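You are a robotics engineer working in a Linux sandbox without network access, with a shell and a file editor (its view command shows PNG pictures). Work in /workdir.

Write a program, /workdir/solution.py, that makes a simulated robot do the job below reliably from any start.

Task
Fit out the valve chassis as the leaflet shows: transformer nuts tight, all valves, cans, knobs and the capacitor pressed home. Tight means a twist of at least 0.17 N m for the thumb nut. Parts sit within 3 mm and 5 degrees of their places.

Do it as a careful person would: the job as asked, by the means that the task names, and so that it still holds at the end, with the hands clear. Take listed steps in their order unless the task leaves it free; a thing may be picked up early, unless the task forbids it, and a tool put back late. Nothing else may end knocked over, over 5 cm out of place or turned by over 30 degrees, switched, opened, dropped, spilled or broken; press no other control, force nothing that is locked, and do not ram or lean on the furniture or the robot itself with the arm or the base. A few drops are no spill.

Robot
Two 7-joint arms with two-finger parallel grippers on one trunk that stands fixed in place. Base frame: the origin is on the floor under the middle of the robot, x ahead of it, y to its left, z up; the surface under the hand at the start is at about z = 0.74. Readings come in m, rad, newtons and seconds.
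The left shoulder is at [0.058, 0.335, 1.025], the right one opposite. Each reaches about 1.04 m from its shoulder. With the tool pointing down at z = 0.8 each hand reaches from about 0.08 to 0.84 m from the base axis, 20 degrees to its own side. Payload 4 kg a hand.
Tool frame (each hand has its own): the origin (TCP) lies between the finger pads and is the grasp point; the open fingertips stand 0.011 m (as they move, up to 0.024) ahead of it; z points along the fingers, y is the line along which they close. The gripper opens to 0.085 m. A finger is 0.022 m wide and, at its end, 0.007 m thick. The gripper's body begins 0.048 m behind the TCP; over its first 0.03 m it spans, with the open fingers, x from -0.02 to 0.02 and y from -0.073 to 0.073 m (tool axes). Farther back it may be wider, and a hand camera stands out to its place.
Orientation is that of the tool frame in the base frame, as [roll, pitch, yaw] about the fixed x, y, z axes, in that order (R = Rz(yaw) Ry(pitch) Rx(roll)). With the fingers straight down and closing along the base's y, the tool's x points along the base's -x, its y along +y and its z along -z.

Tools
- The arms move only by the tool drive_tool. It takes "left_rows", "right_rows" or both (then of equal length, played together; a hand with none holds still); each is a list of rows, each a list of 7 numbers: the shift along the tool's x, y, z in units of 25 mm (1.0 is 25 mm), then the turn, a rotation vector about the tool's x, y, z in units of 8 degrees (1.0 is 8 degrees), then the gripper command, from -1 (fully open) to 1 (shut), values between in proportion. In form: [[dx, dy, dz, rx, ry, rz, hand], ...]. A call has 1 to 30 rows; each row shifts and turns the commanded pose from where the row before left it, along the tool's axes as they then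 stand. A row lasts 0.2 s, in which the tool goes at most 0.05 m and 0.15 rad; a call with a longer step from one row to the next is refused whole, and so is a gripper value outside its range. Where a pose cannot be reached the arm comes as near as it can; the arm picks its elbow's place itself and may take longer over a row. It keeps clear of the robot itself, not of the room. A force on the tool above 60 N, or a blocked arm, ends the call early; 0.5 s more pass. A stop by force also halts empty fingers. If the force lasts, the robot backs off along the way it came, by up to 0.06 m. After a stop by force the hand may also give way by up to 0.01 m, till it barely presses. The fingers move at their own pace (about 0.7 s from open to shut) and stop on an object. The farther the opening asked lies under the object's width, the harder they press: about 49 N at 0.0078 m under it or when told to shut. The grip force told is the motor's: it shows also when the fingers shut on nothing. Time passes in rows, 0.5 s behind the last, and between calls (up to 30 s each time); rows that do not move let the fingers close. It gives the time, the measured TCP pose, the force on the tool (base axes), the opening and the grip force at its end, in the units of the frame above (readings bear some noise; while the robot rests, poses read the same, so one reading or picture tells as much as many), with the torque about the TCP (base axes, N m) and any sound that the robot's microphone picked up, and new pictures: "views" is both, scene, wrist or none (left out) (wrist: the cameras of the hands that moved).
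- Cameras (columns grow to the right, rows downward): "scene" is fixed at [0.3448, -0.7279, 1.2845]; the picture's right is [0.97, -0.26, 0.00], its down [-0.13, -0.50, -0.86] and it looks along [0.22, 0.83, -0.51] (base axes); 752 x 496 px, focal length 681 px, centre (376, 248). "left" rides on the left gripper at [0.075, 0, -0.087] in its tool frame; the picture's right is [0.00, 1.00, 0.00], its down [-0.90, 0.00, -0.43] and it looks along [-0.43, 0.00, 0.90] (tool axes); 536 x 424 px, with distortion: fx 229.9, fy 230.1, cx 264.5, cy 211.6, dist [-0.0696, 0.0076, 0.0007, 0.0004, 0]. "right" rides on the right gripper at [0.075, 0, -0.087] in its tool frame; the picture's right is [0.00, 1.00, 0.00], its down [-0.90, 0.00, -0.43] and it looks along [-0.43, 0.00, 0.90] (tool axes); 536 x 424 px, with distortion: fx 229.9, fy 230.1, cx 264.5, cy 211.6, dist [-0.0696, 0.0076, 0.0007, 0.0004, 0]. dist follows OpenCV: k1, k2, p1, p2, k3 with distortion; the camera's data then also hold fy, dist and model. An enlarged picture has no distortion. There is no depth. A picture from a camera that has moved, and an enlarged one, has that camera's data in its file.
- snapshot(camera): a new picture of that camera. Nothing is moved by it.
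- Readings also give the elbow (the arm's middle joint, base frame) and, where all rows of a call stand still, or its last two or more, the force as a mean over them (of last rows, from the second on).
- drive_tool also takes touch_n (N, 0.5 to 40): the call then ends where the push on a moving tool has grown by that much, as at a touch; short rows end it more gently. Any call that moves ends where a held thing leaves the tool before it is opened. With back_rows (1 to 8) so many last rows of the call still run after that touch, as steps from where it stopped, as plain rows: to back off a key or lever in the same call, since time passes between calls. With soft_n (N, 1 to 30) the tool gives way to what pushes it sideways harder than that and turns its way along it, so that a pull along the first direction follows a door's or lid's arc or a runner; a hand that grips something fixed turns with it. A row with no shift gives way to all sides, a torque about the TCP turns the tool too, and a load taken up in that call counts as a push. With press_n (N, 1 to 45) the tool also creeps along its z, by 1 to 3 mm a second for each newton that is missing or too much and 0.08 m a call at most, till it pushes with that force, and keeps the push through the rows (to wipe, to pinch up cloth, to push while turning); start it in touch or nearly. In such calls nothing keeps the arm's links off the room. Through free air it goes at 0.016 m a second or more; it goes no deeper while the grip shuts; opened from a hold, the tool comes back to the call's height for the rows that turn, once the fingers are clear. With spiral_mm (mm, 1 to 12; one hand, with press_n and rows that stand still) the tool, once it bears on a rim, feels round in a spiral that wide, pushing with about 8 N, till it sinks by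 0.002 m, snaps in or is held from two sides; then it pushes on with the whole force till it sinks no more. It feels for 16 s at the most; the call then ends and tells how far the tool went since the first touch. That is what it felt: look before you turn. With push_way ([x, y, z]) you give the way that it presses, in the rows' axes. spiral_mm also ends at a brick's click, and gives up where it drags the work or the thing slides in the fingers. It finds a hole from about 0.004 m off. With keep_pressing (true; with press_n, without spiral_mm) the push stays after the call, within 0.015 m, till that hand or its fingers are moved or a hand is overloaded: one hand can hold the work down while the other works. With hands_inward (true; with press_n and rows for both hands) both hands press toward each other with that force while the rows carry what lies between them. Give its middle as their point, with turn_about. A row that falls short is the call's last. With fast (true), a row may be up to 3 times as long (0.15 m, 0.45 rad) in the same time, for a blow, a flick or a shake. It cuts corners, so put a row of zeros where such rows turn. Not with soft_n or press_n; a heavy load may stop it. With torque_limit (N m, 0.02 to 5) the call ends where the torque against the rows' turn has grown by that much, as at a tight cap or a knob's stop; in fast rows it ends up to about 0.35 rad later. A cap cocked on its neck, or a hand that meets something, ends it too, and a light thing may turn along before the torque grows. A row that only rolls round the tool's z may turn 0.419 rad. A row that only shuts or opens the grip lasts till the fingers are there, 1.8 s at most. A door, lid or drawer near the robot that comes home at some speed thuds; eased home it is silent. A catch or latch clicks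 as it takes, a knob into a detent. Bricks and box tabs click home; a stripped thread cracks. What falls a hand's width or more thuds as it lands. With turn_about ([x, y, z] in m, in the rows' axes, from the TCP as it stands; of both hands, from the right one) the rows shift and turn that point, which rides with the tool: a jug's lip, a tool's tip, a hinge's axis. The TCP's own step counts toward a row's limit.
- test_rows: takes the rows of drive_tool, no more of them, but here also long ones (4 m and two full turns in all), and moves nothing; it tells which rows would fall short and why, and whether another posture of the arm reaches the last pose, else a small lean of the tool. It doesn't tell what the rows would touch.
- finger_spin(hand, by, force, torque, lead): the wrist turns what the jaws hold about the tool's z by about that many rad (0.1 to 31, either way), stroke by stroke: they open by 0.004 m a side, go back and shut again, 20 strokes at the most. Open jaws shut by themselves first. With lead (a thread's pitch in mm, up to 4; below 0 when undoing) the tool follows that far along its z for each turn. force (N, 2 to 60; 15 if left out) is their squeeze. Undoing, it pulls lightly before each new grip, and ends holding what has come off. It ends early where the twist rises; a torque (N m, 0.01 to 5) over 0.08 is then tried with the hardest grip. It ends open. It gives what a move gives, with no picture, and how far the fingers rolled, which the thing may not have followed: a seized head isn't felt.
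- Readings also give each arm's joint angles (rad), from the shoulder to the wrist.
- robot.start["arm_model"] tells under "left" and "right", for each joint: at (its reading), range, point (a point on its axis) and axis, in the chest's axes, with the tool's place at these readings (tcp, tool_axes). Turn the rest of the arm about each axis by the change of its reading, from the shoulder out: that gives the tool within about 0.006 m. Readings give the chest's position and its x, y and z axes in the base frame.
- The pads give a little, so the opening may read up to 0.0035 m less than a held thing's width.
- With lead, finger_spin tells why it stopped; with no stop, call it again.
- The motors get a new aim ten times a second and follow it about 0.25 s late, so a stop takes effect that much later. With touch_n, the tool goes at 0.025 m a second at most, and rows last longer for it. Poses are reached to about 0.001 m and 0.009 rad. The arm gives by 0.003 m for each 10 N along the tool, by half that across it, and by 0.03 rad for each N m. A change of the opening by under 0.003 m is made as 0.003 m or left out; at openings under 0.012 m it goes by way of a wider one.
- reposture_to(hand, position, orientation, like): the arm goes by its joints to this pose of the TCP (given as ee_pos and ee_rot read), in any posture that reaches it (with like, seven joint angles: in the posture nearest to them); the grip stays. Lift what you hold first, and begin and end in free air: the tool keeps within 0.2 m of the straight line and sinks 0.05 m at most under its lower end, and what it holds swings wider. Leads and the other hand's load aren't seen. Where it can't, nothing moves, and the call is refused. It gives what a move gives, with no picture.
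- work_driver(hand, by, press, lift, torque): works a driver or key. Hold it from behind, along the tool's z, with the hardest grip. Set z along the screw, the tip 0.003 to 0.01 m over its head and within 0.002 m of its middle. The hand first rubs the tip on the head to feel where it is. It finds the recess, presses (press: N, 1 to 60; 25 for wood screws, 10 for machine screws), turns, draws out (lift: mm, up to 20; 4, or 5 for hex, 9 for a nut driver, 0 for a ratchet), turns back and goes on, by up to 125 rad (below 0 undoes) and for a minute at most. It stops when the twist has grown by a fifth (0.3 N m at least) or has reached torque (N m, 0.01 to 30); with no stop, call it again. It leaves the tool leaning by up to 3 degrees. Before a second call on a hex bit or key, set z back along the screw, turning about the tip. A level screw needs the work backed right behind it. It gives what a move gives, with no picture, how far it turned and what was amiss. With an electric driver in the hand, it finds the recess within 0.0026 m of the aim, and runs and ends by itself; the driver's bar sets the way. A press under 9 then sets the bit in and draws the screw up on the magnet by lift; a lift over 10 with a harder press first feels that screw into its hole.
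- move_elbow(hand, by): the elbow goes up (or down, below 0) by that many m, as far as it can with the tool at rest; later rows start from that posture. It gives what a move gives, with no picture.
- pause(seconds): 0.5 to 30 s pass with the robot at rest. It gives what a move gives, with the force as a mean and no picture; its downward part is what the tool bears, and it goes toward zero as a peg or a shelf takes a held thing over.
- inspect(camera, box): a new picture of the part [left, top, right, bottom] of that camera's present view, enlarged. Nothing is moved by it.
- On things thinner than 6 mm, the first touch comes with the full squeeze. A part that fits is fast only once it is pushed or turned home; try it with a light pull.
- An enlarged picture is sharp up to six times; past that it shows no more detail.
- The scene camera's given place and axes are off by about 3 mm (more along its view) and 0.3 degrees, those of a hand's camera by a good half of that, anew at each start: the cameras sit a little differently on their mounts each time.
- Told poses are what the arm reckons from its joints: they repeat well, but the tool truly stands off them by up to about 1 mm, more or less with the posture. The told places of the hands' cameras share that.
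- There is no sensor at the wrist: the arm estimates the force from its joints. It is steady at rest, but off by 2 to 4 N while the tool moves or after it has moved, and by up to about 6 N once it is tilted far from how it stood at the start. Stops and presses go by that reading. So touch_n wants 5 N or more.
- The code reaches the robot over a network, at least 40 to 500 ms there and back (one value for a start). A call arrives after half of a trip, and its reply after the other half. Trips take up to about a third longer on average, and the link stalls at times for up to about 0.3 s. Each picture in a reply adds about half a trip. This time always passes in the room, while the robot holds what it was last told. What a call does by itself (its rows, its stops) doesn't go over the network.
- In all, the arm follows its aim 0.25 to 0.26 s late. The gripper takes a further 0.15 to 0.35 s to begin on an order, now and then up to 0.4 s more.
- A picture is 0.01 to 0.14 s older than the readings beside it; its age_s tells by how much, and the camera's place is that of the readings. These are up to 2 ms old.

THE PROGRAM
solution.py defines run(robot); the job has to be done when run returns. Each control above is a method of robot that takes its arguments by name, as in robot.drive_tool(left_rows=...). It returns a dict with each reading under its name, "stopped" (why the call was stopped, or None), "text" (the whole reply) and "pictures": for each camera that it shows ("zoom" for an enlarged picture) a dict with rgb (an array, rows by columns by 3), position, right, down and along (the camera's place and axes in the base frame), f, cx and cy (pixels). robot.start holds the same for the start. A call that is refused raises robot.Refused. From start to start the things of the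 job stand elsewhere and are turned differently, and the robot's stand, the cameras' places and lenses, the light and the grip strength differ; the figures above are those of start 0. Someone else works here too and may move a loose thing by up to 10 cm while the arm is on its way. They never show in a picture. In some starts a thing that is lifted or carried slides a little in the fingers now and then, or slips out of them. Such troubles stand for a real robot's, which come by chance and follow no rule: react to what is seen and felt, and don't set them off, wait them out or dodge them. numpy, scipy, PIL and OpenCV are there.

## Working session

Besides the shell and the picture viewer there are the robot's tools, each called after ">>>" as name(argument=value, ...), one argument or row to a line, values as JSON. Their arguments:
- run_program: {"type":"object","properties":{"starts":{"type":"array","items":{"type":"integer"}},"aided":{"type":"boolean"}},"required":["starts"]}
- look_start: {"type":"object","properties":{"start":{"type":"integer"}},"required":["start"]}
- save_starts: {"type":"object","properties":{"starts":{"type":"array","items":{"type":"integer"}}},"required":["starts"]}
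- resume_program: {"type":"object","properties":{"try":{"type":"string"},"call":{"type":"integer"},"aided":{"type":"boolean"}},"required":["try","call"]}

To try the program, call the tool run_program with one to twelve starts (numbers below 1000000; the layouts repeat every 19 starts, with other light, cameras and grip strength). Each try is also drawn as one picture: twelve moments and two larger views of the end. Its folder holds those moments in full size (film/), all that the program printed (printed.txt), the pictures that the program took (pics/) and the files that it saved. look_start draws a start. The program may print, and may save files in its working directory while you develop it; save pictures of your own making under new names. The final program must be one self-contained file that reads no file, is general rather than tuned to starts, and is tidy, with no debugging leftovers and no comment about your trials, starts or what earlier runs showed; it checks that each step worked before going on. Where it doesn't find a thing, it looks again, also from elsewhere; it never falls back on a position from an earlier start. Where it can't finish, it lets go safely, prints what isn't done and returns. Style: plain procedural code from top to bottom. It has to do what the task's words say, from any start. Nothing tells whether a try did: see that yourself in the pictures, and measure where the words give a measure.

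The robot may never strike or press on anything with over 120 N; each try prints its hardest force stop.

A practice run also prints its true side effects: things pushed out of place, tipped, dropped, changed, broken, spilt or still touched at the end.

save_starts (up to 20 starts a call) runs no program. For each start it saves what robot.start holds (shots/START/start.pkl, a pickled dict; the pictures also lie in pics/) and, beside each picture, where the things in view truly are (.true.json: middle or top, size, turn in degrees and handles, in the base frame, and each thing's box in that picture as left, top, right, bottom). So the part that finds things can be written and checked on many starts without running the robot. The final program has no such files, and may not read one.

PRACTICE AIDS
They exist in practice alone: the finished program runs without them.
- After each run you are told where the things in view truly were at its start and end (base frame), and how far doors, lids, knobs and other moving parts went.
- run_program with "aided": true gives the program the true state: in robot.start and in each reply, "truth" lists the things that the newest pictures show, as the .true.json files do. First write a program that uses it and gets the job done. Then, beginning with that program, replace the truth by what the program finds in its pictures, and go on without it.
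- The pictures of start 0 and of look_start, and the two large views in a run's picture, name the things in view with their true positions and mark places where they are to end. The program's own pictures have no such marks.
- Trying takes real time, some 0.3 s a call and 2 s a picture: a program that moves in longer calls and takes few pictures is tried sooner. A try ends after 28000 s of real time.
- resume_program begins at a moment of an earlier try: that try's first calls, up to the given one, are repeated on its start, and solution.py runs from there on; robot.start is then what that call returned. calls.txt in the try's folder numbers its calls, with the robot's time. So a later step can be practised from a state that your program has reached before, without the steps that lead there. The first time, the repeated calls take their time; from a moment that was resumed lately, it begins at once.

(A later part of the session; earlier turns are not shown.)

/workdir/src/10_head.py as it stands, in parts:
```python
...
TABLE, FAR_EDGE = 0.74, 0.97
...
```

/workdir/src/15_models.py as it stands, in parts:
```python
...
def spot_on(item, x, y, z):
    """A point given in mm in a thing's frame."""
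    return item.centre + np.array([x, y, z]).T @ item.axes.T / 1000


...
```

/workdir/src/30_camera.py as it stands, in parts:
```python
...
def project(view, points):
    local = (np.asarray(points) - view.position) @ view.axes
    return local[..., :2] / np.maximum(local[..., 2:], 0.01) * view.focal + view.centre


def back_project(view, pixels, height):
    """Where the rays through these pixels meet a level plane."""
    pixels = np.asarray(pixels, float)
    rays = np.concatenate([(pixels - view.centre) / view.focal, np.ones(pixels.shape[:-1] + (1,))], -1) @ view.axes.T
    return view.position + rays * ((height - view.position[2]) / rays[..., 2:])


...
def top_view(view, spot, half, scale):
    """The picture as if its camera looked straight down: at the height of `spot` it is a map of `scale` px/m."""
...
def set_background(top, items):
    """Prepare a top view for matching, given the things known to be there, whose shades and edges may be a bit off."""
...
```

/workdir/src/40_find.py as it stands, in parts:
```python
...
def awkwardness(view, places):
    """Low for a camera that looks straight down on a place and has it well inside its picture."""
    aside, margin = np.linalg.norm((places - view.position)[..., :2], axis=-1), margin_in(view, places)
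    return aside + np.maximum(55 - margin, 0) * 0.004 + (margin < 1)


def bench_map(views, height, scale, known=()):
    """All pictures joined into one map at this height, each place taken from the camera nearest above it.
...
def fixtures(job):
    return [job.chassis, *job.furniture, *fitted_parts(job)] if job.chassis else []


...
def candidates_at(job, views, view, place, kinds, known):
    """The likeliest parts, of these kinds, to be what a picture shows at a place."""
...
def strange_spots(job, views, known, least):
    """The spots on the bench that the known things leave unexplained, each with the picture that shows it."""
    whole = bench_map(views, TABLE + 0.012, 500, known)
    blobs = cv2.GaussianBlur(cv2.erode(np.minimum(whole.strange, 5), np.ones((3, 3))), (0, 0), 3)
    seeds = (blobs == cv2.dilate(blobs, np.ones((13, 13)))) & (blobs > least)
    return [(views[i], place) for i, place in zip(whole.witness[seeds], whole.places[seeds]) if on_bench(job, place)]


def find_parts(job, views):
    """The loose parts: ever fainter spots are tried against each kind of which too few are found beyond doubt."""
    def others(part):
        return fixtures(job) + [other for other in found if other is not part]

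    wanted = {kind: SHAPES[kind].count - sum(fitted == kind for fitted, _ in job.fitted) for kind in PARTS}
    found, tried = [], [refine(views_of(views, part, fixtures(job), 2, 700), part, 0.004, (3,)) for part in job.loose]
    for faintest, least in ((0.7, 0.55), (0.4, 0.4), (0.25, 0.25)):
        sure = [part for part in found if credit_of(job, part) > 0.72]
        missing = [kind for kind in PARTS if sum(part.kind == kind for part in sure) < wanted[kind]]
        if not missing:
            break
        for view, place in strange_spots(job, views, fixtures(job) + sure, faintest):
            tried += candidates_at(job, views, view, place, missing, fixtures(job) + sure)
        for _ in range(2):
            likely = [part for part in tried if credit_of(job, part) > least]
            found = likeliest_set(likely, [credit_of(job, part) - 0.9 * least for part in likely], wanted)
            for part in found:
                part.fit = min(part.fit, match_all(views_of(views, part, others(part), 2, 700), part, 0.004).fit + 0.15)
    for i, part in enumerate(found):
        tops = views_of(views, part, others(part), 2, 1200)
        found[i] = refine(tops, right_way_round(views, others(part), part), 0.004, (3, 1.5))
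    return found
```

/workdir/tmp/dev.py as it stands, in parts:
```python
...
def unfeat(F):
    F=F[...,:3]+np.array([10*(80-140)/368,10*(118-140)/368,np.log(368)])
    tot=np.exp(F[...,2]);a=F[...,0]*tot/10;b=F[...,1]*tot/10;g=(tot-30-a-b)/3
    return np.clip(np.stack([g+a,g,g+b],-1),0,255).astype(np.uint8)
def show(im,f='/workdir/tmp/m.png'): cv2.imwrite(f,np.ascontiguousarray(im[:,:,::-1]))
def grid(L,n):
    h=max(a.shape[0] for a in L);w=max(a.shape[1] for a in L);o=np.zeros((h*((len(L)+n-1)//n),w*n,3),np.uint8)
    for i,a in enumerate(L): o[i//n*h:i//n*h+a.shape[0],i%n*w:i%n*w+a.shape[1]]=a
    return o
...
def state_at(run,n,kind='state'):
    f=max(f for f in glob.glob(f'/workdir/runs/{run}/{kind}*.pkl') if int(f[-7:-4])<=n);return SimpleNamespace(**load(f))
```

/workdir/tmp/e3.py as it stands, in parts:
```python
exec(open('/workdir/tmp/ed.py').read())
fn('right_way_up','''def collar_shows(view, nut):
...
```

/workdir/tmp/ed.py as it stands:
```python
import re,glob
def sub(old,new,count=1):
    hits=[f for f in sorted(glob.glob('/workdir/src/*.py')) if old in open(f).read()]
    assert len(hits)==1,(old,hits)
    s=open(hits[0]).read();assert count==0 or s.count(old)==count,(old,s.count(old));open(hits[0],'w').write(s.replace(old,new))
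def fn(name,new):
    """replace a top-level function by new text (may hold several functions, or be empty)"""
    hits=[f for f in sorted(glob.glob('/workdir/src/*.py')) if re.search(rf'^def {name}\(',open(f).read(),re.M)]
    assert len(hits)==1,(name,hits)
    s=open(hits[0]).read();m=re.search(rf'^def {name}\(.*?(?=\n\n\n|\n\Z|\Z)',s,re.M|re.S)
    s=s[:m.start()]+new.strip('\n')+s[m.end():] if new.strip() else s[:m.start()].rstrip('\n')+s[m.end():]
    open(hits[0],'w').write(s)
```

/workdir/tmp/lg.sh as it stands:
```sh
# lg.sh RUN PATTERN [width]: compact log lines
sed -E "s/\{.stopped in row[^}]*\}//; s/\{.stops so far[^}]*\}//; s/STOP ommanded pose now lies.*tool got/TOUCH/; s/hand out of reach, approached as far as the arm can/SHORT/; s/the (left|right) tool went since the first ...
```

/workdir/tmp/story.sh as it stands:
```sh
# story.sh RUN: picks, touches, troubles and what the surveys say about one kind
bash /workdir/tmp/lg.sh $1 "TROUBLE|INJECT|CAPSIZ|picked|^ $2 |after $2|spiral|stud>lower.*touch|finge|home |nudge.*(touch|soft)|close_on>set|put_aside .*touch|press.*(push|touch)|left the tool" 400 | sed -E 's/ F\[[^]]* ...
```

```bash
cd /workdir && (timeout 570 python3 tmp/evalflat.py 020 022 > tmp/ef1.txt 2>&1 &  timeout 570 python3 tmp/evalflat.py 023 > tmp/ef2.txt 2>&1; wait); cat tmp/ef1.txt tmp/ef2.txt | wc -l; cat tmp/ef1.txt tmp/ef2.txt | grep WRONG | grep -v "start104.* nut" ; cat tmp/ef1.txt tmp/ef2.txt | grep -v nut | awk '{u=substr($7,2); m=-9; for(i=8;i<=NF;i++){v=substr($i,2)+0; if(v>m)m=v}; printf "%.2f %s\n", u-m, $0}' | sort -n | head -6; ls runs/024_start117 | grep survey; bash tmp/story.sh runs/024_start117 knob 2>&1 | cut -c1-170 | sed -n 1,45p
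```

```text
122
0.40 start109 384 knob U -> U  U0.94 D0.54 L0.39 L0.28  
0.44 start106 399 knob U -> U  U0.95 D0.51 L0.35 L0.22  
0.44 start110 393 knob U -> U  U0.92 D0.48 L0.25 L0.34  
0.47 start61 440 knob U -> U  U0.94 D0.47 L0.32 L0.21  
0.48 start106 385 knob U -> U  U0.94 D0.46 L0.26 L0.14  
0.49 start110 407 knob U -> U  U0.93 D0.44 L0.29 L0.19  
survey035.pkl
survey085.pkl
survey114.pkl
survey171.pkl
survey210.pkl
survey285.pkl
survey336.pkl
survey365.pkl
survey395.pkl
survey422.pkl
survey449.pkl
survey478.pkl
survey505.pkl
survey552.pkl
sed: can't read runs/runs/024_start117/log.txt: No such file or directory
```

```bash
cd /workdir && cat tmp/story.sh; bash tmp/story.sh 024_start117 knob 2>&1 | cut -c1-150 | sed -n 1,70p; sed -n 1,60p tmp/evaldrop.py
```

```text
# story.sh RUN: picks, touches, troubles and what the surveys say about one kind
bash /workdir/tmp/lg.sh $1 "TROUBLE|INJECT|CAPSIZ|picked|^ $2 |after $2|spiral|stud>lower.*touch|finge|home |nudge.*(touch|soft)|close_on>set|put_aside .*touch|press.*(push|touch)|left the tool" 400 | sed -E 's/ F\[[^]]*\]//; s/ fit -1.00 recv None//; s/set_nut_on>(drop_over_stud>|tighten )?//; s/ chassis.*//; s/\{by: 20.*\.8\}//; s/\{the (left|right) tool.*//; s/STOP.*held from two.*/SANK/; s/; the commanded pose.*//; s/STOP e held thing left the tool/LOST/; s/\{touch_n: [0-9]+\}//;s/([0-9]\.[0-9])[0-9]{5,}/\1/' | cut -c1-150
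 knob [.8355 .3157 .7485] ax[0. 0. 1.] fit .86
 knob [.4775 .2636 .7485] ax[0. 0. 1.] fit .87
40 98.4 close_on>set_grip 1 L [.6945 .4705 .7692] w.0521 g61.5 
 picked left cost 2.0 way 1.0 aside False hold transformer [0. 0. .0106] ax[0. 0. -1.]
 home [.701 .0952 .8142]
46 109.4 seat_transformer>drop_over_stud>lower 14  L [.702 .0944 .8154] w.0521 g61.3 TOUCH 
--- CAPSIZING nut [.7379 .3315 .7465] ax[0. -0. -1.] fit .87
53 121.3 close_on>set_grip 1 L [.7312 .3389 .7678] w.0232 g62.8 
 picked left cost 25.8 way 1.2 aside True hold nut [-.0017 -0. .0236] ax[-.5 0. .87]
56 130.9 put_aside 9  L [.6407 .4315 .7671] w.0232 g63.4 TOUCH 
!!! TROUBLE the nut had to be tipped over
 knob [.836 .3162 .7485] ax[0. 0. 1.] fit .88
 knob [.4777 .2637 .7485] ax[0. 0. 1.] fit .90
!!! TROUBLE the nut is no longer where it was
 knob [.8358 .316 .7485] ax[0. 0. 1.] fit .90
 knob [.4776 .2638 .7485] ax[0. 0. 1.] fit .88
119 254.5 close_on>set_grip 1 L [.6521 .3568 .7655] w.0248 g63.2 
 picked left cost .6 way .0 aside False hold nut [0. 0. .0191] ax[0. 0. -1.]
 home [.6776 .1012 .8455]
125 263.0 lower 7  L [.6779 .1007 .8545] w.0245 g62.5 TOUCH 
126 269.9 push 3 {press_n: 10, spiral_mm: 3} L [.677 .1006 .8497] w.0232 g62.3 SANK
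130 336.6 finge 0  L [.676 .1007 .8521] w.0347 g.1 {fingers rolled: 15.708, strokes: 6}
131 409.8 finge 0  L [.6759 .1009 .8499] w.0347 g.0 {fingers rolled: 15.708, strokes: 6}
133 459.1 finge 0  L [.6753 .101 .8497] w.0347 g.0 STOP the twist at the wrist rose to the torque asked for {fingers rolled: 6.283, strokes: 5}
--- CAPSIZING knob [.8358 .316 .7485] ax[0. -0. -1.] fit .90
 after knob [.8352 .3154 .7485] ax[0. -0. -1.] fit .90
139 470.1 close_on>set_grip 1 L [.8273 .3246 .7671] w.026 g62.6 
 picked left cost 23.8 way 1.8 aside True hold knob [-.0039 -0. .0213] ax[-.71 0. .71]
142 479.5 put_aside 9  L [.7007 .4614 .7643] w.0257 g62.6 TOUCH 
!!! TROUBLE the knob had to be tipped over
 knob [.7005 .4793 .7528] ax[0. 1. -0.] fit .77
 knob [.4775 .2636 .7485] ax[0. 0. 1.] fit .88
 after knob [.7008 .4793 .7528] ax[0. 1. -0.] fit .77
 after knob [.7008 .4795 .7528] ax[.04 1. -0.] fit .77
178 542.1 close_on>set_grip 1 L [.7005 .4836 .7677] w.0251 g62.6 
 picked left cost 14.9 way .6 aside True hold knob [-0. 0. .0153] ax[-.97 -0. -.26]
181 550.2 put_aside 9  L [.7004 .4689 .7646] w.0251 g62.5 TOUCH 
!!! TROUBLE the knob had to be tipped over
 knob [.7002 .4719 .7485] ax[0. 0. 1.] fit .57
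 knob [.4777 .2634 .7485] ax[0. 0. 1.] fit .90
 after knob [.6995 .4721 .7485] ax[0. 0. 1.] fit .57
215 615.9 close_on>set_grip 1 L [.7001 .4723 .7652] w.026 g62.2 
 picked left cost .0 way .0 aside False hold knob [0. 0. .0171] ax[0. 0. -1.]
 home [.5874 -.0079 .8157]
222 626.9 press>push 5 {press_n: 41.118} L [.5869 -.0074 .826] w.026 g62.7 
226 632.4 press>push 5 {press_n: 41.25} L [.5893 -.0088 .8246] w.026 g62.8 
230 638.0 press>push 5 {press_n: 41.118} L [.5856 -.0069 .8239] w.0257 g61.9 
234 643.9 press>push 5 {press_n: 41.514} L [.5867 -.01 .8228] w.0257 g63.3 
238 649.4 press>push 5 {press_n: 41.25} L [.587 -.0058 .8232] w.0257 g62.8 
242 655.1 press>push 5 {press_n: 41.3} L [.5855 -.0084 .8231] w.0257 g62.9 
246 661.1 press>push 5 {press_n: 41.712} L [.5883 -.0066 .8223] w.0257 g62.9 
250 666.9 press>push 5 {press_n: 41.646} L [.5924 -.0112 .8114] w.0257 g62.7 
251 669.7 press>push 10 {press_n: 41.646} L [.592 -.011 .8103] w.0257 g63.3 
253 672.6 press_harder>withdraw 3 L [.5881 -.0086 .8364] w.0347 g.0 LOST
256 676.5 press_harder>lower 6  L [.591 -.0093 .8359] w.0 g50.9 TOUCH 
257 680.3 press_harder>press>push 15 {press_n: 45} L [.588 -.0105 .8344] w.0 g52.4 
!!! TROUBLE the knob does not snap in
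 knob [.4775 .2637 .7485] ax[0. 0. 1.] fit .89
 after knob [.4782 .2646 .7485] ax[0. 0. 1.] fit .89
290 747.9 close_on>set_grip 1 R [.4736 .2648 .7668] w.0251 g62.7 
 picked right cost .8 way .6 aside False hold knob [-.0014 -0. .0194] ax[.26 0. -.97]
 home [.5833 -.0065 .8173]
297 758.4 press>push 5 {press_n: 42.042} R [.5798 -.0092 .8292] w.0251 g63.1 
301 763.7 press>push 5 {press_n: 41.448} R [.5816 -.0124 .8273] w.0251 g62.6 
302 766.4 press>push 10 {press_n: 41.448} R [.5813 -.0128 .8271] w.0251 g62.6 
307 773.5 press_harder>lower 6  R [.5936 -.0057 .8306] w.0 g47.0 TOUCH 
308 777.2 press_harder>press>push 15 {press_n: 45} R [.5882 -.0117 .8267] w.0 g46.8 
!!! TROUBLE the knob does not snap in
 knob [.5675 -.0131 .7935] ax[0. 0. 1.] fit .89
 knob [.7103 .1092 .8348] ax[.21 .98 0.] fit .44
import sys
exec(open('/workdir/tmp/dev.py').read())
from multiprocessing import Pool
def lying(kind,c,a): return thing(kind,c,yawed(np.radians(a))@turn([0,np.pi/2,0]))
T62=lying('tall valve',[.513,.051,.797],125)
CASES={(57,124):thing('capacitor',[.443,.147,.8],np.eye(3)),(57,260):lying('tall valve',[.531,.053,.796],-30),(57,449):lying('knob',[.536,.289,.753],90),
 (58,196):lying('tall valve',[.55,.33,.751],-96),(58,318):'scr',(58,448):'scr',(58,509):'scr',(58,631):'scr',(58,660):'scr',
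 (62,208):T62,(62,267):T62,(62,323):T62,(62,445):lying('knob',[.621,.222,.753],140),
 (64,132):lying('tall valve',[.57,.166,.796],-90),(64,161):lying('tall valve',[.57,.166,.796],-90),(64,190):lying('tall valve',[.57,.166,.796],-90),
 (64,332):thing('large valve',[.426,.002,.784],np.eye(3)),(64,594):lying('small valve',[.598,.211,.794],-12),(64,623):lying('small valve',[.598,.211,.794],-12),(64,752):thing('knob',[.661,.257,.794],np.eye(3))}
def one(key):
    job=state_at(f'021_start{key[0]}',key[1],'survey');old=job.loose;job.loose=[];job.ghosts=[];want=CASES[key];t=time.time()
    found=find_parts(job,job.views)
    new=[p for p in found if all(q.kind!=p.kind or np.linalg.norm(q.centre-p.centre)>.008 for q in old)]
    if want=='scr': near=[p for p in found if p.centre[2]>.8]
    else: near=[p for p in found if np.linalg.norm(p.centre-want.centre)<.03]
    miss=[k[:5] for k in PARTS if sum(p.kind==k for p in found)+sum(a==k for a,_ in job.fitted)<SHAPES[k].count]
    def d(p): return f"{p.kind} {np.round(p.centre,3)} ax{np.round(p.axes[:,2],1)} f{p.fit:.2f}"
    err='' if want=='scr' else [f"{np.linalg.norm(p.centre-want.centre)*1000:.0f}mm {np.degrees(np.arccos(np.clip(p.axes[:,2]@want.axes[:,2],-1,1))):.0f}deg" for p in near]
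    return f"{key} {time.time()-t:.0f}s {[d(p) for p in near]} {err} other new {[d(p) for p in new if all(p is not q for q in near)]} miss {miss}"
if __name__=='__main__':
    keys=[k for k in CASES if len(sys.argv)<2 or str(k[0]) in sys.argv or f'{k[0]}:{k[1]}' in sys.argv]
    with Pool(2) as p:
        for r in p.imap(one,keys): print(r.replace("'",""),flush=True)
```

```bash
cd /workdir && cat > tmp/t117.py <<'EOF'
exec(open('/workdir/tmp/dev.py').read())
L=[]
for n in (285,336,365):
    job=state_at('024_start117',n,'survey');job.loose=[];job.ghosts=[]
    found=find_parts(job,job.views)
    print(n,[f"{p.kind} {np.round(p.centre,3)} ax{np.round(p.axes[:,2],1)} f{p.fit:.2f}" for p in found if p.kind in('knob','nut')])
    c=spot_on(job.chassis,40,-50,57)
    for v in sorted(job.views,key=lambda v:awkwardness(v,c))[:2]:
        top=set_background(top_view(v,c,.07,1500),fixtures(job));L.append(unfeat(top.image));
    L.append(np.dstack([np.clip(top.rest*200,0,255).astype(np.uint8)]*3))
show(grid(L,6))
EOF
python3 tmp/t117.py
```

```text
285 ['nut [0.646 0.297 0.748] ax[0. 0. 1.] f0.86', 'knob [0.478 0.264 0.749] ax[0. 0. 1.] f0.89']
336 ['nut [0.646 0.297 0.748] ax[0. 0. 1.] f0.86', 'knob [ 0.568 -0.013  0.794] ax[0. 0. 1.] f0.89', 'knob [0.707 0.104 0.835] ax[-0.9  0.4  0. ] f0.45']
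365 ['nut [0.646 0.298 0.748] ax[0. 0. 1.] f0.87', 'knob [ 0.842 -0.231  0.753] ax[1.  0.1 0. ] f0.44', 'knob [ 0.278 -0.446  0.749] ax[0. 0. 1.] f0.24']
```

View /workdir/tmp/m.png

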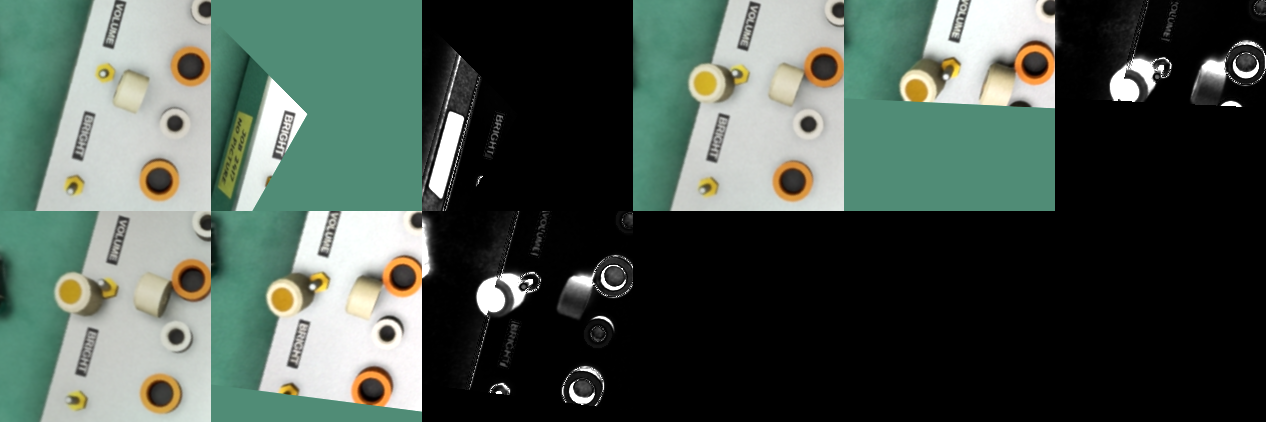

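```bash
cd /workdir && cat > tmp/t117.py <<'EOF'
exec(open('/workdir/tmp/dev.py').read())
for n,d in ((285,(.017,.010)),(336,(.034,.016)),(365,(.03,.008))):
    job=state_at('024_start117',n,'survey');job.loose=[];job.ghosts=[]
    c=spot_on(job.chassis,40,-50,57)+[d[0],d[1],0]
    sp=strange_spots(job,job.views,fixtures(job),.1)
    whole=bench_map(job.views,TABLE+.012,500,fixtures(job));blobs = cv2.GaussianBlur(cv2.erode(np.minimum(whole.strange, 5), np.ones((3, 3))), (0, 0), 3)
    print(n,len(sp),[(np.round(p,3),round(float(blobs[tuple(np.round(project(whole,p)).astype(int)[::-1])]),2)) for v,p in sp if np.linalg.norm((back_project(v,project(v,p),.797)-c)[:2])<.02])
    v=min(job.views,key=lambda v:awkwardness(v,c))
    print(' ',[f"{np.round(p.centre,3)} ax{np.round(p.axes[:,2],1)} f{p.fit:.2f}" for p in candidates_at(job,job.views,v,c,['knob'],fixtures(job))],c)
    top=top_view(v,c,.006,1500);print('  colour',unfeat(top.image).reshape(-1,3).mean(0),unfeat(top_view(v,spot_on(job.chassis,60,-30,45),.003,1500).image).reshape(-1,3).mean(0))
EOF
python3 tmp/t117.py
```

```text
285 36 [(array([ 0.604, -0.016,  0.752]), 0.12)]
  ['[ 0.606 -0.007  0.794] ax[ 0. -0. -1.] f0.36', '[ 0.605 -0.018  0.798] ax[-0.9  0.5  0. ] f0.73'] [ 0.6053 -0.0177  0.797 ]
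  colour [215.9612 215.0055 188.385 ] [212.0617 216.1852 212.9506]
336 32 [(array([ 0.618, -0.006,  0.752]), 0.11)]
  ['[ 0.622 -0.008  0.794] ax[0. 0. 1.] f0.27', '[ 0.62  -0.014  0.798] ax[-0.9  0.5  0. ] f0.52'] [ 0.6224 -0.0117  0.797 ]
  colour [216.2825 210.1357 184.5873] [211.2099 213.642  210.4444]
365 43 [(array([ 0.614, -0.016,  0.752]), 0.46)]
  ['[ 0.618 -0.013  0.794] ax[ 0. -0. -1.] f0.35', '[ 0.62  -0.013  0.798] ax[-1.   0.3  0. ] f0.44'] [ 0.6183 -0.0196  0.797 ]
  colour [189.3296 185.5568 160.0416] [201.5556 204.6296 200.037 ]
```

```bash
cd /workdir && python3 - <<'EOF'
exec(open('/workdir/tmp/ed.py').read())
sub("(0.25, 0.25))","(0.1, 0.25))")
EOF
cat > tmp/t117.py <<'EOF'
exec(open('/workdir/tmp/dev.py').read())
for n in (285,336,365,395,422):
    job=state_at('024_start117',n,'survey');job.loose=[];job.ghosts=[];t=time.time()
    found=find_parts(job,job.views)
    print(n,[f"{p.kind} {np.round(p.centre,3)} ax{np.round(p.axes[:,2],1)} f{p.fit:.2f}" for p in found if p.kind in('knob',)],round(time.time()-t))
EOF
python3 tmp/t117.py; python3 tmp/evaldrop.py | cut -c1-220
```

```text
285 ['knob [0.478 0.264 0.749] ax[0. 0. 1.] f0.89', 'knob [ 0.605 -0.018  0.798] ax[-0.9  0.4  0. ] f0.74'] 21
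336 ['knob [ 0.568 -0.013  0.794] ax[0. 0. 1.] f0.89', 'knob [ 0.621 -0.014  0.798] ax[-1.   0.2  0. ] f0.54'] 23
365 ['knob [ 0.842 -0.231  0.753] ax[1.  0.1 0. ] f0.44', 'knob [0.72  0.077 0.835] ax[ 1.  -0.2  0. ] f0.44'] 32
395 ['knob [ 0.559 -0.017  0.749] ax[0. 0. 1.] f0.84', 'knob [ 0.63  -0.396  0.768] ax[-0.7  0.7  0. ] f0.41'] 24
422 ['knob [ 0.568 -0.013  0.794] ax[0. 0. 1.] f0.89', 'knob [ 0.62  -0.014  0.798] ax[-1.   0.2  0. ] f0.57'] 27
(57, 124) 15s [capacitor [0.443 0.147 0.8  ] ax[0.5 0.9 0. ] f0.86] [1mm 90deg] other new [] miss []
(57, 260) 27s [tall valve [0.53  0.053 0.796] ax[ 0.9 -0.5  0. ] f0.67] [1mm 0deg] other new [] miss []
(57, 449) 13s [knob [0.537 0.29  0.753] ax[0.2 1.  0. ] f0.85] [1mm 9deg] other new [] miss []
(58, 196) 14s [tall valve [0.55  0.331 0.751] ax[-0.1 -1.   0. ] f0.65] [1mm 0deg] other new [] miss []
(58, 318) 24s [screening can [0.535 0.172 0.814] ax[0. 0. 1.] f0.83]  other new [] miss []
(58, 448) 28s [screening can [0.535 0.172 0.814] ax[0. 0. 1.] f0.79]  other new [small valve [ 0.781 -0.006  0.75 ] ax[ 1.  -0.1  0. ] f0.61] miss []
(58, 509) 24s [screening can [0.535 0.172 0.814] ax[0. 0. 1.] f0.82]  other new [] miss []
(58, 631) 31s [screening can [0.535 0.172 0.814] ax[0. 0. 1.] f0.79]  other new [] miss []
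(58, 660) 23s [screening can [0.535 0.172 0.814] ax[0. 0. 1.] f0.83]  other new [] miss []
(62, 208) 28s [] [] other new [tall valve [0.525 0.351 0.751] ax[-1.  0.  0.] f0.35] miss []
(62, 267) 20s [tall valve [0.515 0.051 0.796] ax[-0.6  0.8  0. ] f0.59] [2mm 1deg] other new [] miss []
(62, 323) 23s [tall valve [0.526 0.038 0.796] ax[ 0.6 -0.8 -0. ] f0.38] [18mm 177deg] other new [] miss []
(62, 445) 25s [knob [0.621 0.222 0.753] ax[-0.8  0.6  0. ] f0.61] [0mm 2deg] other new [tall valve [0.514 0.051 0.796] ax[-0.6  0.8  0. ] f0.61] miss []
(64, 132) 22s [tall valve [0.57  0.17  0.796] ax[ 0. -1. -0.] f0.63] [4mm 0deg] other new [] miss []
(64, 161) 14s [tall valve [0.57  0.169 0.796] ax[ 0. -1.  0.] f0.62] [3mm 2deg] other new [] miss []
(64, 190) 30s [tall valve [0.571 0.174 0.796] ax[-0. -1.  0.] f0.52] [9mm 0deg] other new [] miss []
(64, 332) 10s [large valve [0.424 0.    0.784] ax[0. 0. 1.] f0.66] [3mm 0deg] other new [] miss []
(64, 594) 16s [small valve [0.597 0.212 0.794] ax[ 1.  -0.3  0. ] f0.60] [1mm 3deg] other new [] miss []
(64, 623) 29s [small valve [0.597 0.212 0.794] ax[ 1.  -0.3  0. ] f0.73] [1mm 6deg] other new [] miss []
(64, 752) 15s [knob [0.661 0.257 0.794] ax[0. 0. 1.] f0.86] [0mm 0deg] other new [] miss []
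```

```bash
cd /workdir && grep -n CANS tmp/*.py | head; cat tmp/mockall.sh tmp/evalall.sh; sed -i 's/\bCANS\b/("capacitor","screening can","coil can")/' tmp/evalnew.py; awk 'length>120{print FILENAME": "FNR}' src/*.py; timeout 570 bash tmp/mockall.sh 2>&1 | cut -c1-200 | tail -30
```

```text
tmp/e2.py:2:sub('''FLAT_PARTS, CANS = ("transformer", "nut", "knob"), ("capacitor", "screening can", "coil can", "knob")''','''FLAT_PARTS = ("transformer", "nut", "knob")''')
tmp/e2.py:131:sub('''    ends_unknown = place and is_lying(part) and part.kind in CANS''','''    ends_unknown = place and is_lying(part) and not SHAPES[part.kind].dome''')
tmp/e7.py:245:        ways = [(np.eye(3), model.length / 2)] + [(turn([np.pi, 0, 0]), model.length / 2)] * (kind in CANS)
tmp/evalnew.py:14:        if p.kind!=it.kind or d>5.5+4*(it.kind in CANS) or 9<a<171 or p.fit<.5: s+=f' | {it.kind} {np.round(it.centre,2)} -> {p.kind} d{d:.0f} a{a:.0f} f{p.fit:.2f}'
tmp/evalnew.py:15:        elif a>90 and it.kind not in CANS: rev.append(it.kind[:3])
tmp/solution_017.py:150:FLAT_PARTS, CANS = ("transformer", "nut", "knob"), ("capacitor", "screening can", "coil can")
tmp/solution_017.py:1202:    ends_unknown = place and is_lying(part) and part.kind in CANS
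export OMP_NUM_THREADS=1; cd /workdir; (python3 tmp/mock.py $1 0 1 2 3 4 5 6 7 8 9 > tmp/a.txt 2>&1 & python3 tmp/mock.py $1 10 11 12 13 14 15 16 17 18 > tmp/b.txt 2>&1; wait); cat tmp/a.txt tmp/b.txt | grep -v "^Not done" | uniq | sed -E 's/ [a-z]{3}[LR]h?[0-5]\b//g' | cut -c1-200
export OMP_NUM_THREADS=1; cd /workdir; (python3 tmp/evalnew.py 0 1 2 3 4 5 6 7 8 9 014_start19:35 014_start22:35 016_start38:35 016_start41:35 > tmp/a.txt 2>&1 &  python3 tmp/evalnew.py 10 11 12 13 14 15 16 17 18 014_start29:35 014_start36:35 016_start43:35 016_start44:35 > tmp/b.txt 2>&1; wait); cat tmp/a.txt tmp/b.txt | cut -c1-330
```

```bash
cd /workdir; cat tmp/a.txt tmp/b.txt | grep -v "^Not done" | uniq | cut -c1-200 | head -30; pgrep -af mock.py
```

```text
0 done 18 t 724 cpu 65 calls 308 traL2 nutL0 nutL0 capLh1 larRh2 talRh2 talRh3 talRh9 smaLh2 smaLh3 smaRA14 smaRh2 scrLh3 scrLh3 scrRh4 coiLh3 coiLh2 knoL0 knoL1
1 done 18 t 720 cpu 54 calls 313 traL3 nutL0 nutLA13 nutL3 capLh1 larLh2 talRh1 talRh1 talRh4 smaRh2 smaRh4 smaRh5 scrLh1 scrRh1 scrRh1 coiLh4 coiLh5 knoL0 knoL1
2 done 18 t 729 cpu 68 calls 310 traL1 nutL2 nutL2 capLh5 larRh1 talRh1 talRh3 talRh5 smaRh3 smaRh4 smaLh6 scrRh3 scrRh6 scrRA13 scrRh1 coiRh5 coiLh1 knoL0 knoL1
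3 done 18 t 794 cpu 101 calls 321 traL2 nutL0 nutL2 capLA15 capRh2 larRh5 talLh5 talRh6 talRh8 smaRh3 smaLh2 smaRA13 smaLh3 scrRh2 scrRh4 scrRh5 coiLh5 coiLh3 knoR1 knoL1
4 done 18 t 719 cpu 48 calls 310 traL2 nutL0 nutL1 capLh4 larLh1 talRh1 talRh3 talRA17 talRh2 smaLh5 smaRh6 smaLh8 scrRh1 scrRh1 scrLh4 coiLh3 coiLh1 knoL1 knoL1
5 done 18 t 727 cpu 57 calls 306 traL2 nutL0 nutL0 capLh1 larRh6 talRh3 talRh4 talLh7 smaLh3 smaRh3 smaRh5 scrRh1 scrRh2 scrRh7 coiLh4 coiLh8 knoL0 knoL1
    [8] install>withdraw: {'hands': 0.004}
6 done 18 t 722 cpu 66 calls 308 traL5 nutR0 nutL1 capRh1 larRh3 talRh1 talRh3 talRh5 smaRh2 smaLh2 smaRh4 scrRh1 scrRh2 scrRh7 coiLh3 coiLA16 coiLh3 knoL1 knoL2
10 done 18 t 708 cpu 51 calls 303 traL1 nutL0 nutL2 capLh1 larRh10 talRh1 talRh2 talRh2 smaRh2 smaRh4 smaRh5 scrR0 scrRh1 scrLh6 coiLh3 coiLA14 coiLh3 knoL0 knoL1
11 done 18 t 714 cpu 58 calls 300 traL3 nutL0 nutL0 capLh1 larRh2 talRh2 talRh1 talRh3 smaRh2 smaRh3 smaRh3 scrRh1 scrRh3 scrRh4 coiLh4 coiLh3 knoL0 knoL1
12 done 18 t 715 cpu 43 calls 310 traL2 nutL0 nutL0 capLh8 larRh4 talRh1 talRh2 talRh4 smaRh3 smaRh4 smaRh7 scrRh2 scrRh3 scrRh4 coiLh8 coiLA14 coiLh1 knoL0 knoL1
13 done 18 t 750 cpu 60 calls 320 traL1 nutL0 nutL1 capLh3 larRh3 talLh3 talLh3 talRh6 smaRh3 smaRh4 smaRA13 smaLh3 scrRh1 scrRh2 scrRA14 scrLh1 coiLh3 coiLh2 knoR1 knoL1
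14 done 18 t 732 cpu 52 calls 320 traL2 nutL0 nutL0 capLh1 larRA14 larRh2 talRh1 talRh2 talRA13 talRh1 smaRh2 smaRh2 smaRA18 smaRh3 scrR0 scrLh1 scrRh4 coiLh3 coiLh3 knoL0 knoL0
15 done 18 t 789 cpu 84 calls 332 traL1 nutLA13 nutL1 nutLA13 nutL2 capLh3 larRh2 talRh1 talRh3 talLh10 smaRh2 smaRh2 smaRA17 smaRh3 scrR1 scrRh3 scrRA17 scrRh1 coiLh6 coiLh3 knoR0 knoL1
16 done 18 t 768 cpu 58 calls 326 traL3 nutL0 nutLA13 nutL1 capLh2 larRh3 talRh3 talRh9 talLh11 smaLh7 smaRh7 smaRh3 scrLh2 scrRh2 scrRA14 scrRh1 coiLh5 coiLh7 knoL0 knoL1
17 done 18 t 763 cpu 64 calls 324 traL10 nutL0 nutL1 capLh6 larRh2 talRh1 talRh2 talLA16 talLh1 smaRh3 smaRh6 smaRA19 smaRh3 scrRh1 scrLh1 scrRh4 coiLh4 coiLh1 knoL1 knoR1
```

```bash
cd /workdir && export OMP_NUM_THREADS=1; (python3 tmp/mock.py 7 8 > tmp/a.txt 2>&1 & python3 tmp/mock.py 9 18 > tmp/b.txt 2>&1; wait); cat tmp/a.txt tmp/b.txt | cut -c1-60; cat > exp/cfg.json <<'EOF'
{"all": {}, "122": {"steps": [0, 1, 2, 16, 17], "drops": 1}, "123": {"steps": [0, 1, 2, 16, 17], "drops": 1}, "120": {"steps": [0, 1, 2, 16, 17], "drops": 1}, "121": {"steps": [0, 1, 2, 16, 17], "drops": 1}}
EOF
./build.sh src/90_run.py exp/dev.py; timeout 400 bash tmp/mockrun.sh 125 2>&1 | tail -4 | cut -c1-200
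```

```text
7 done 18 t 749 cpu 70 calls 320 traL3 nutL0 nutL2 capLh1 la
8 done 18 t 774 cpu 69 calls 328 traL1 nutL1 nutL1 capLh1 la
9 done 18 t 683 cpu 45 calls 297 traL2 nutL0 nutL2 capLh4 la
18 done 18 t 725 cpu 58 calls 312 traL1 nutL0 nutLA13 nutL1 
Setback: the coil can did not stay in its socket.
125 done 18 t 901 cpu 111
!!! TROUBLE the coil can did not stay in its socket
END real 120
```

```bash
cd /workdir && timeout 579 bash tmp/evalall.sh 2>&1 | cut -c1-170
```

```text
0 t38 N18  r0.6 r0.6 rev  
1 t36 N18  r0.3 r1.4 rev  
2 t40 N18  r0.2 r0.2 rev  
3 t39 N18  r0.2 r0.9 rev  
4 t42 N18  r0.2 r0.6 rev  
5 t37 N18  r1.1 r1.7 rev  
6 t42 N18  r0.6 r0.5 rev  
7 t42 N18  r0.5 r1.4 rev  
8 t41 N18  r0.4 r0.8 rev  
9 t43 N18  r0.4 r0.4 rev  
014_start19:35 t43 N18  r0.8 r0.5 rev  
014_start22:35 t43 N18  r1.5 r0.5 rev  
016_start38:35 t33 N18  r0.6 r0.7 rev  
016_start41:35 t38 N18  r1.4 r0.4 rev  
10 t40 N18  r0.1 r0.2 rev  
11 t39 N18  r0.3 r0.2 rev  
12 t33 N18  r1.0 r0.9 rev  
13 t40 N18  r0.5 r0.5 rev  
14 t40 N18  r0.5 r2.3 rev  
15 t39 N18  r0.6 r0.2 rev  | small valve [ 0.68 -0.14  0.75] -> small valve d4 a6 f0.48 
16 t42 N18  r0.4 r1.1 rev  
17 t39 N18  r0.0 r0.3 rev  | large valve [ 0.48 -0.38  0.76] -> large valve d7 a4 f0.63 
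18 t39 N18  r0.6 r1.0 rev  
014_start29:35 t40 N18  r0.7 r1.0 rev  
014_start36:35 t42 N18  r0.8 r0.5 rev  
016_start43:35 t43 N18  r0.6 r1.2 rev  
016_start44:35 t37 N18  r1.3 r0.9 rev  
```

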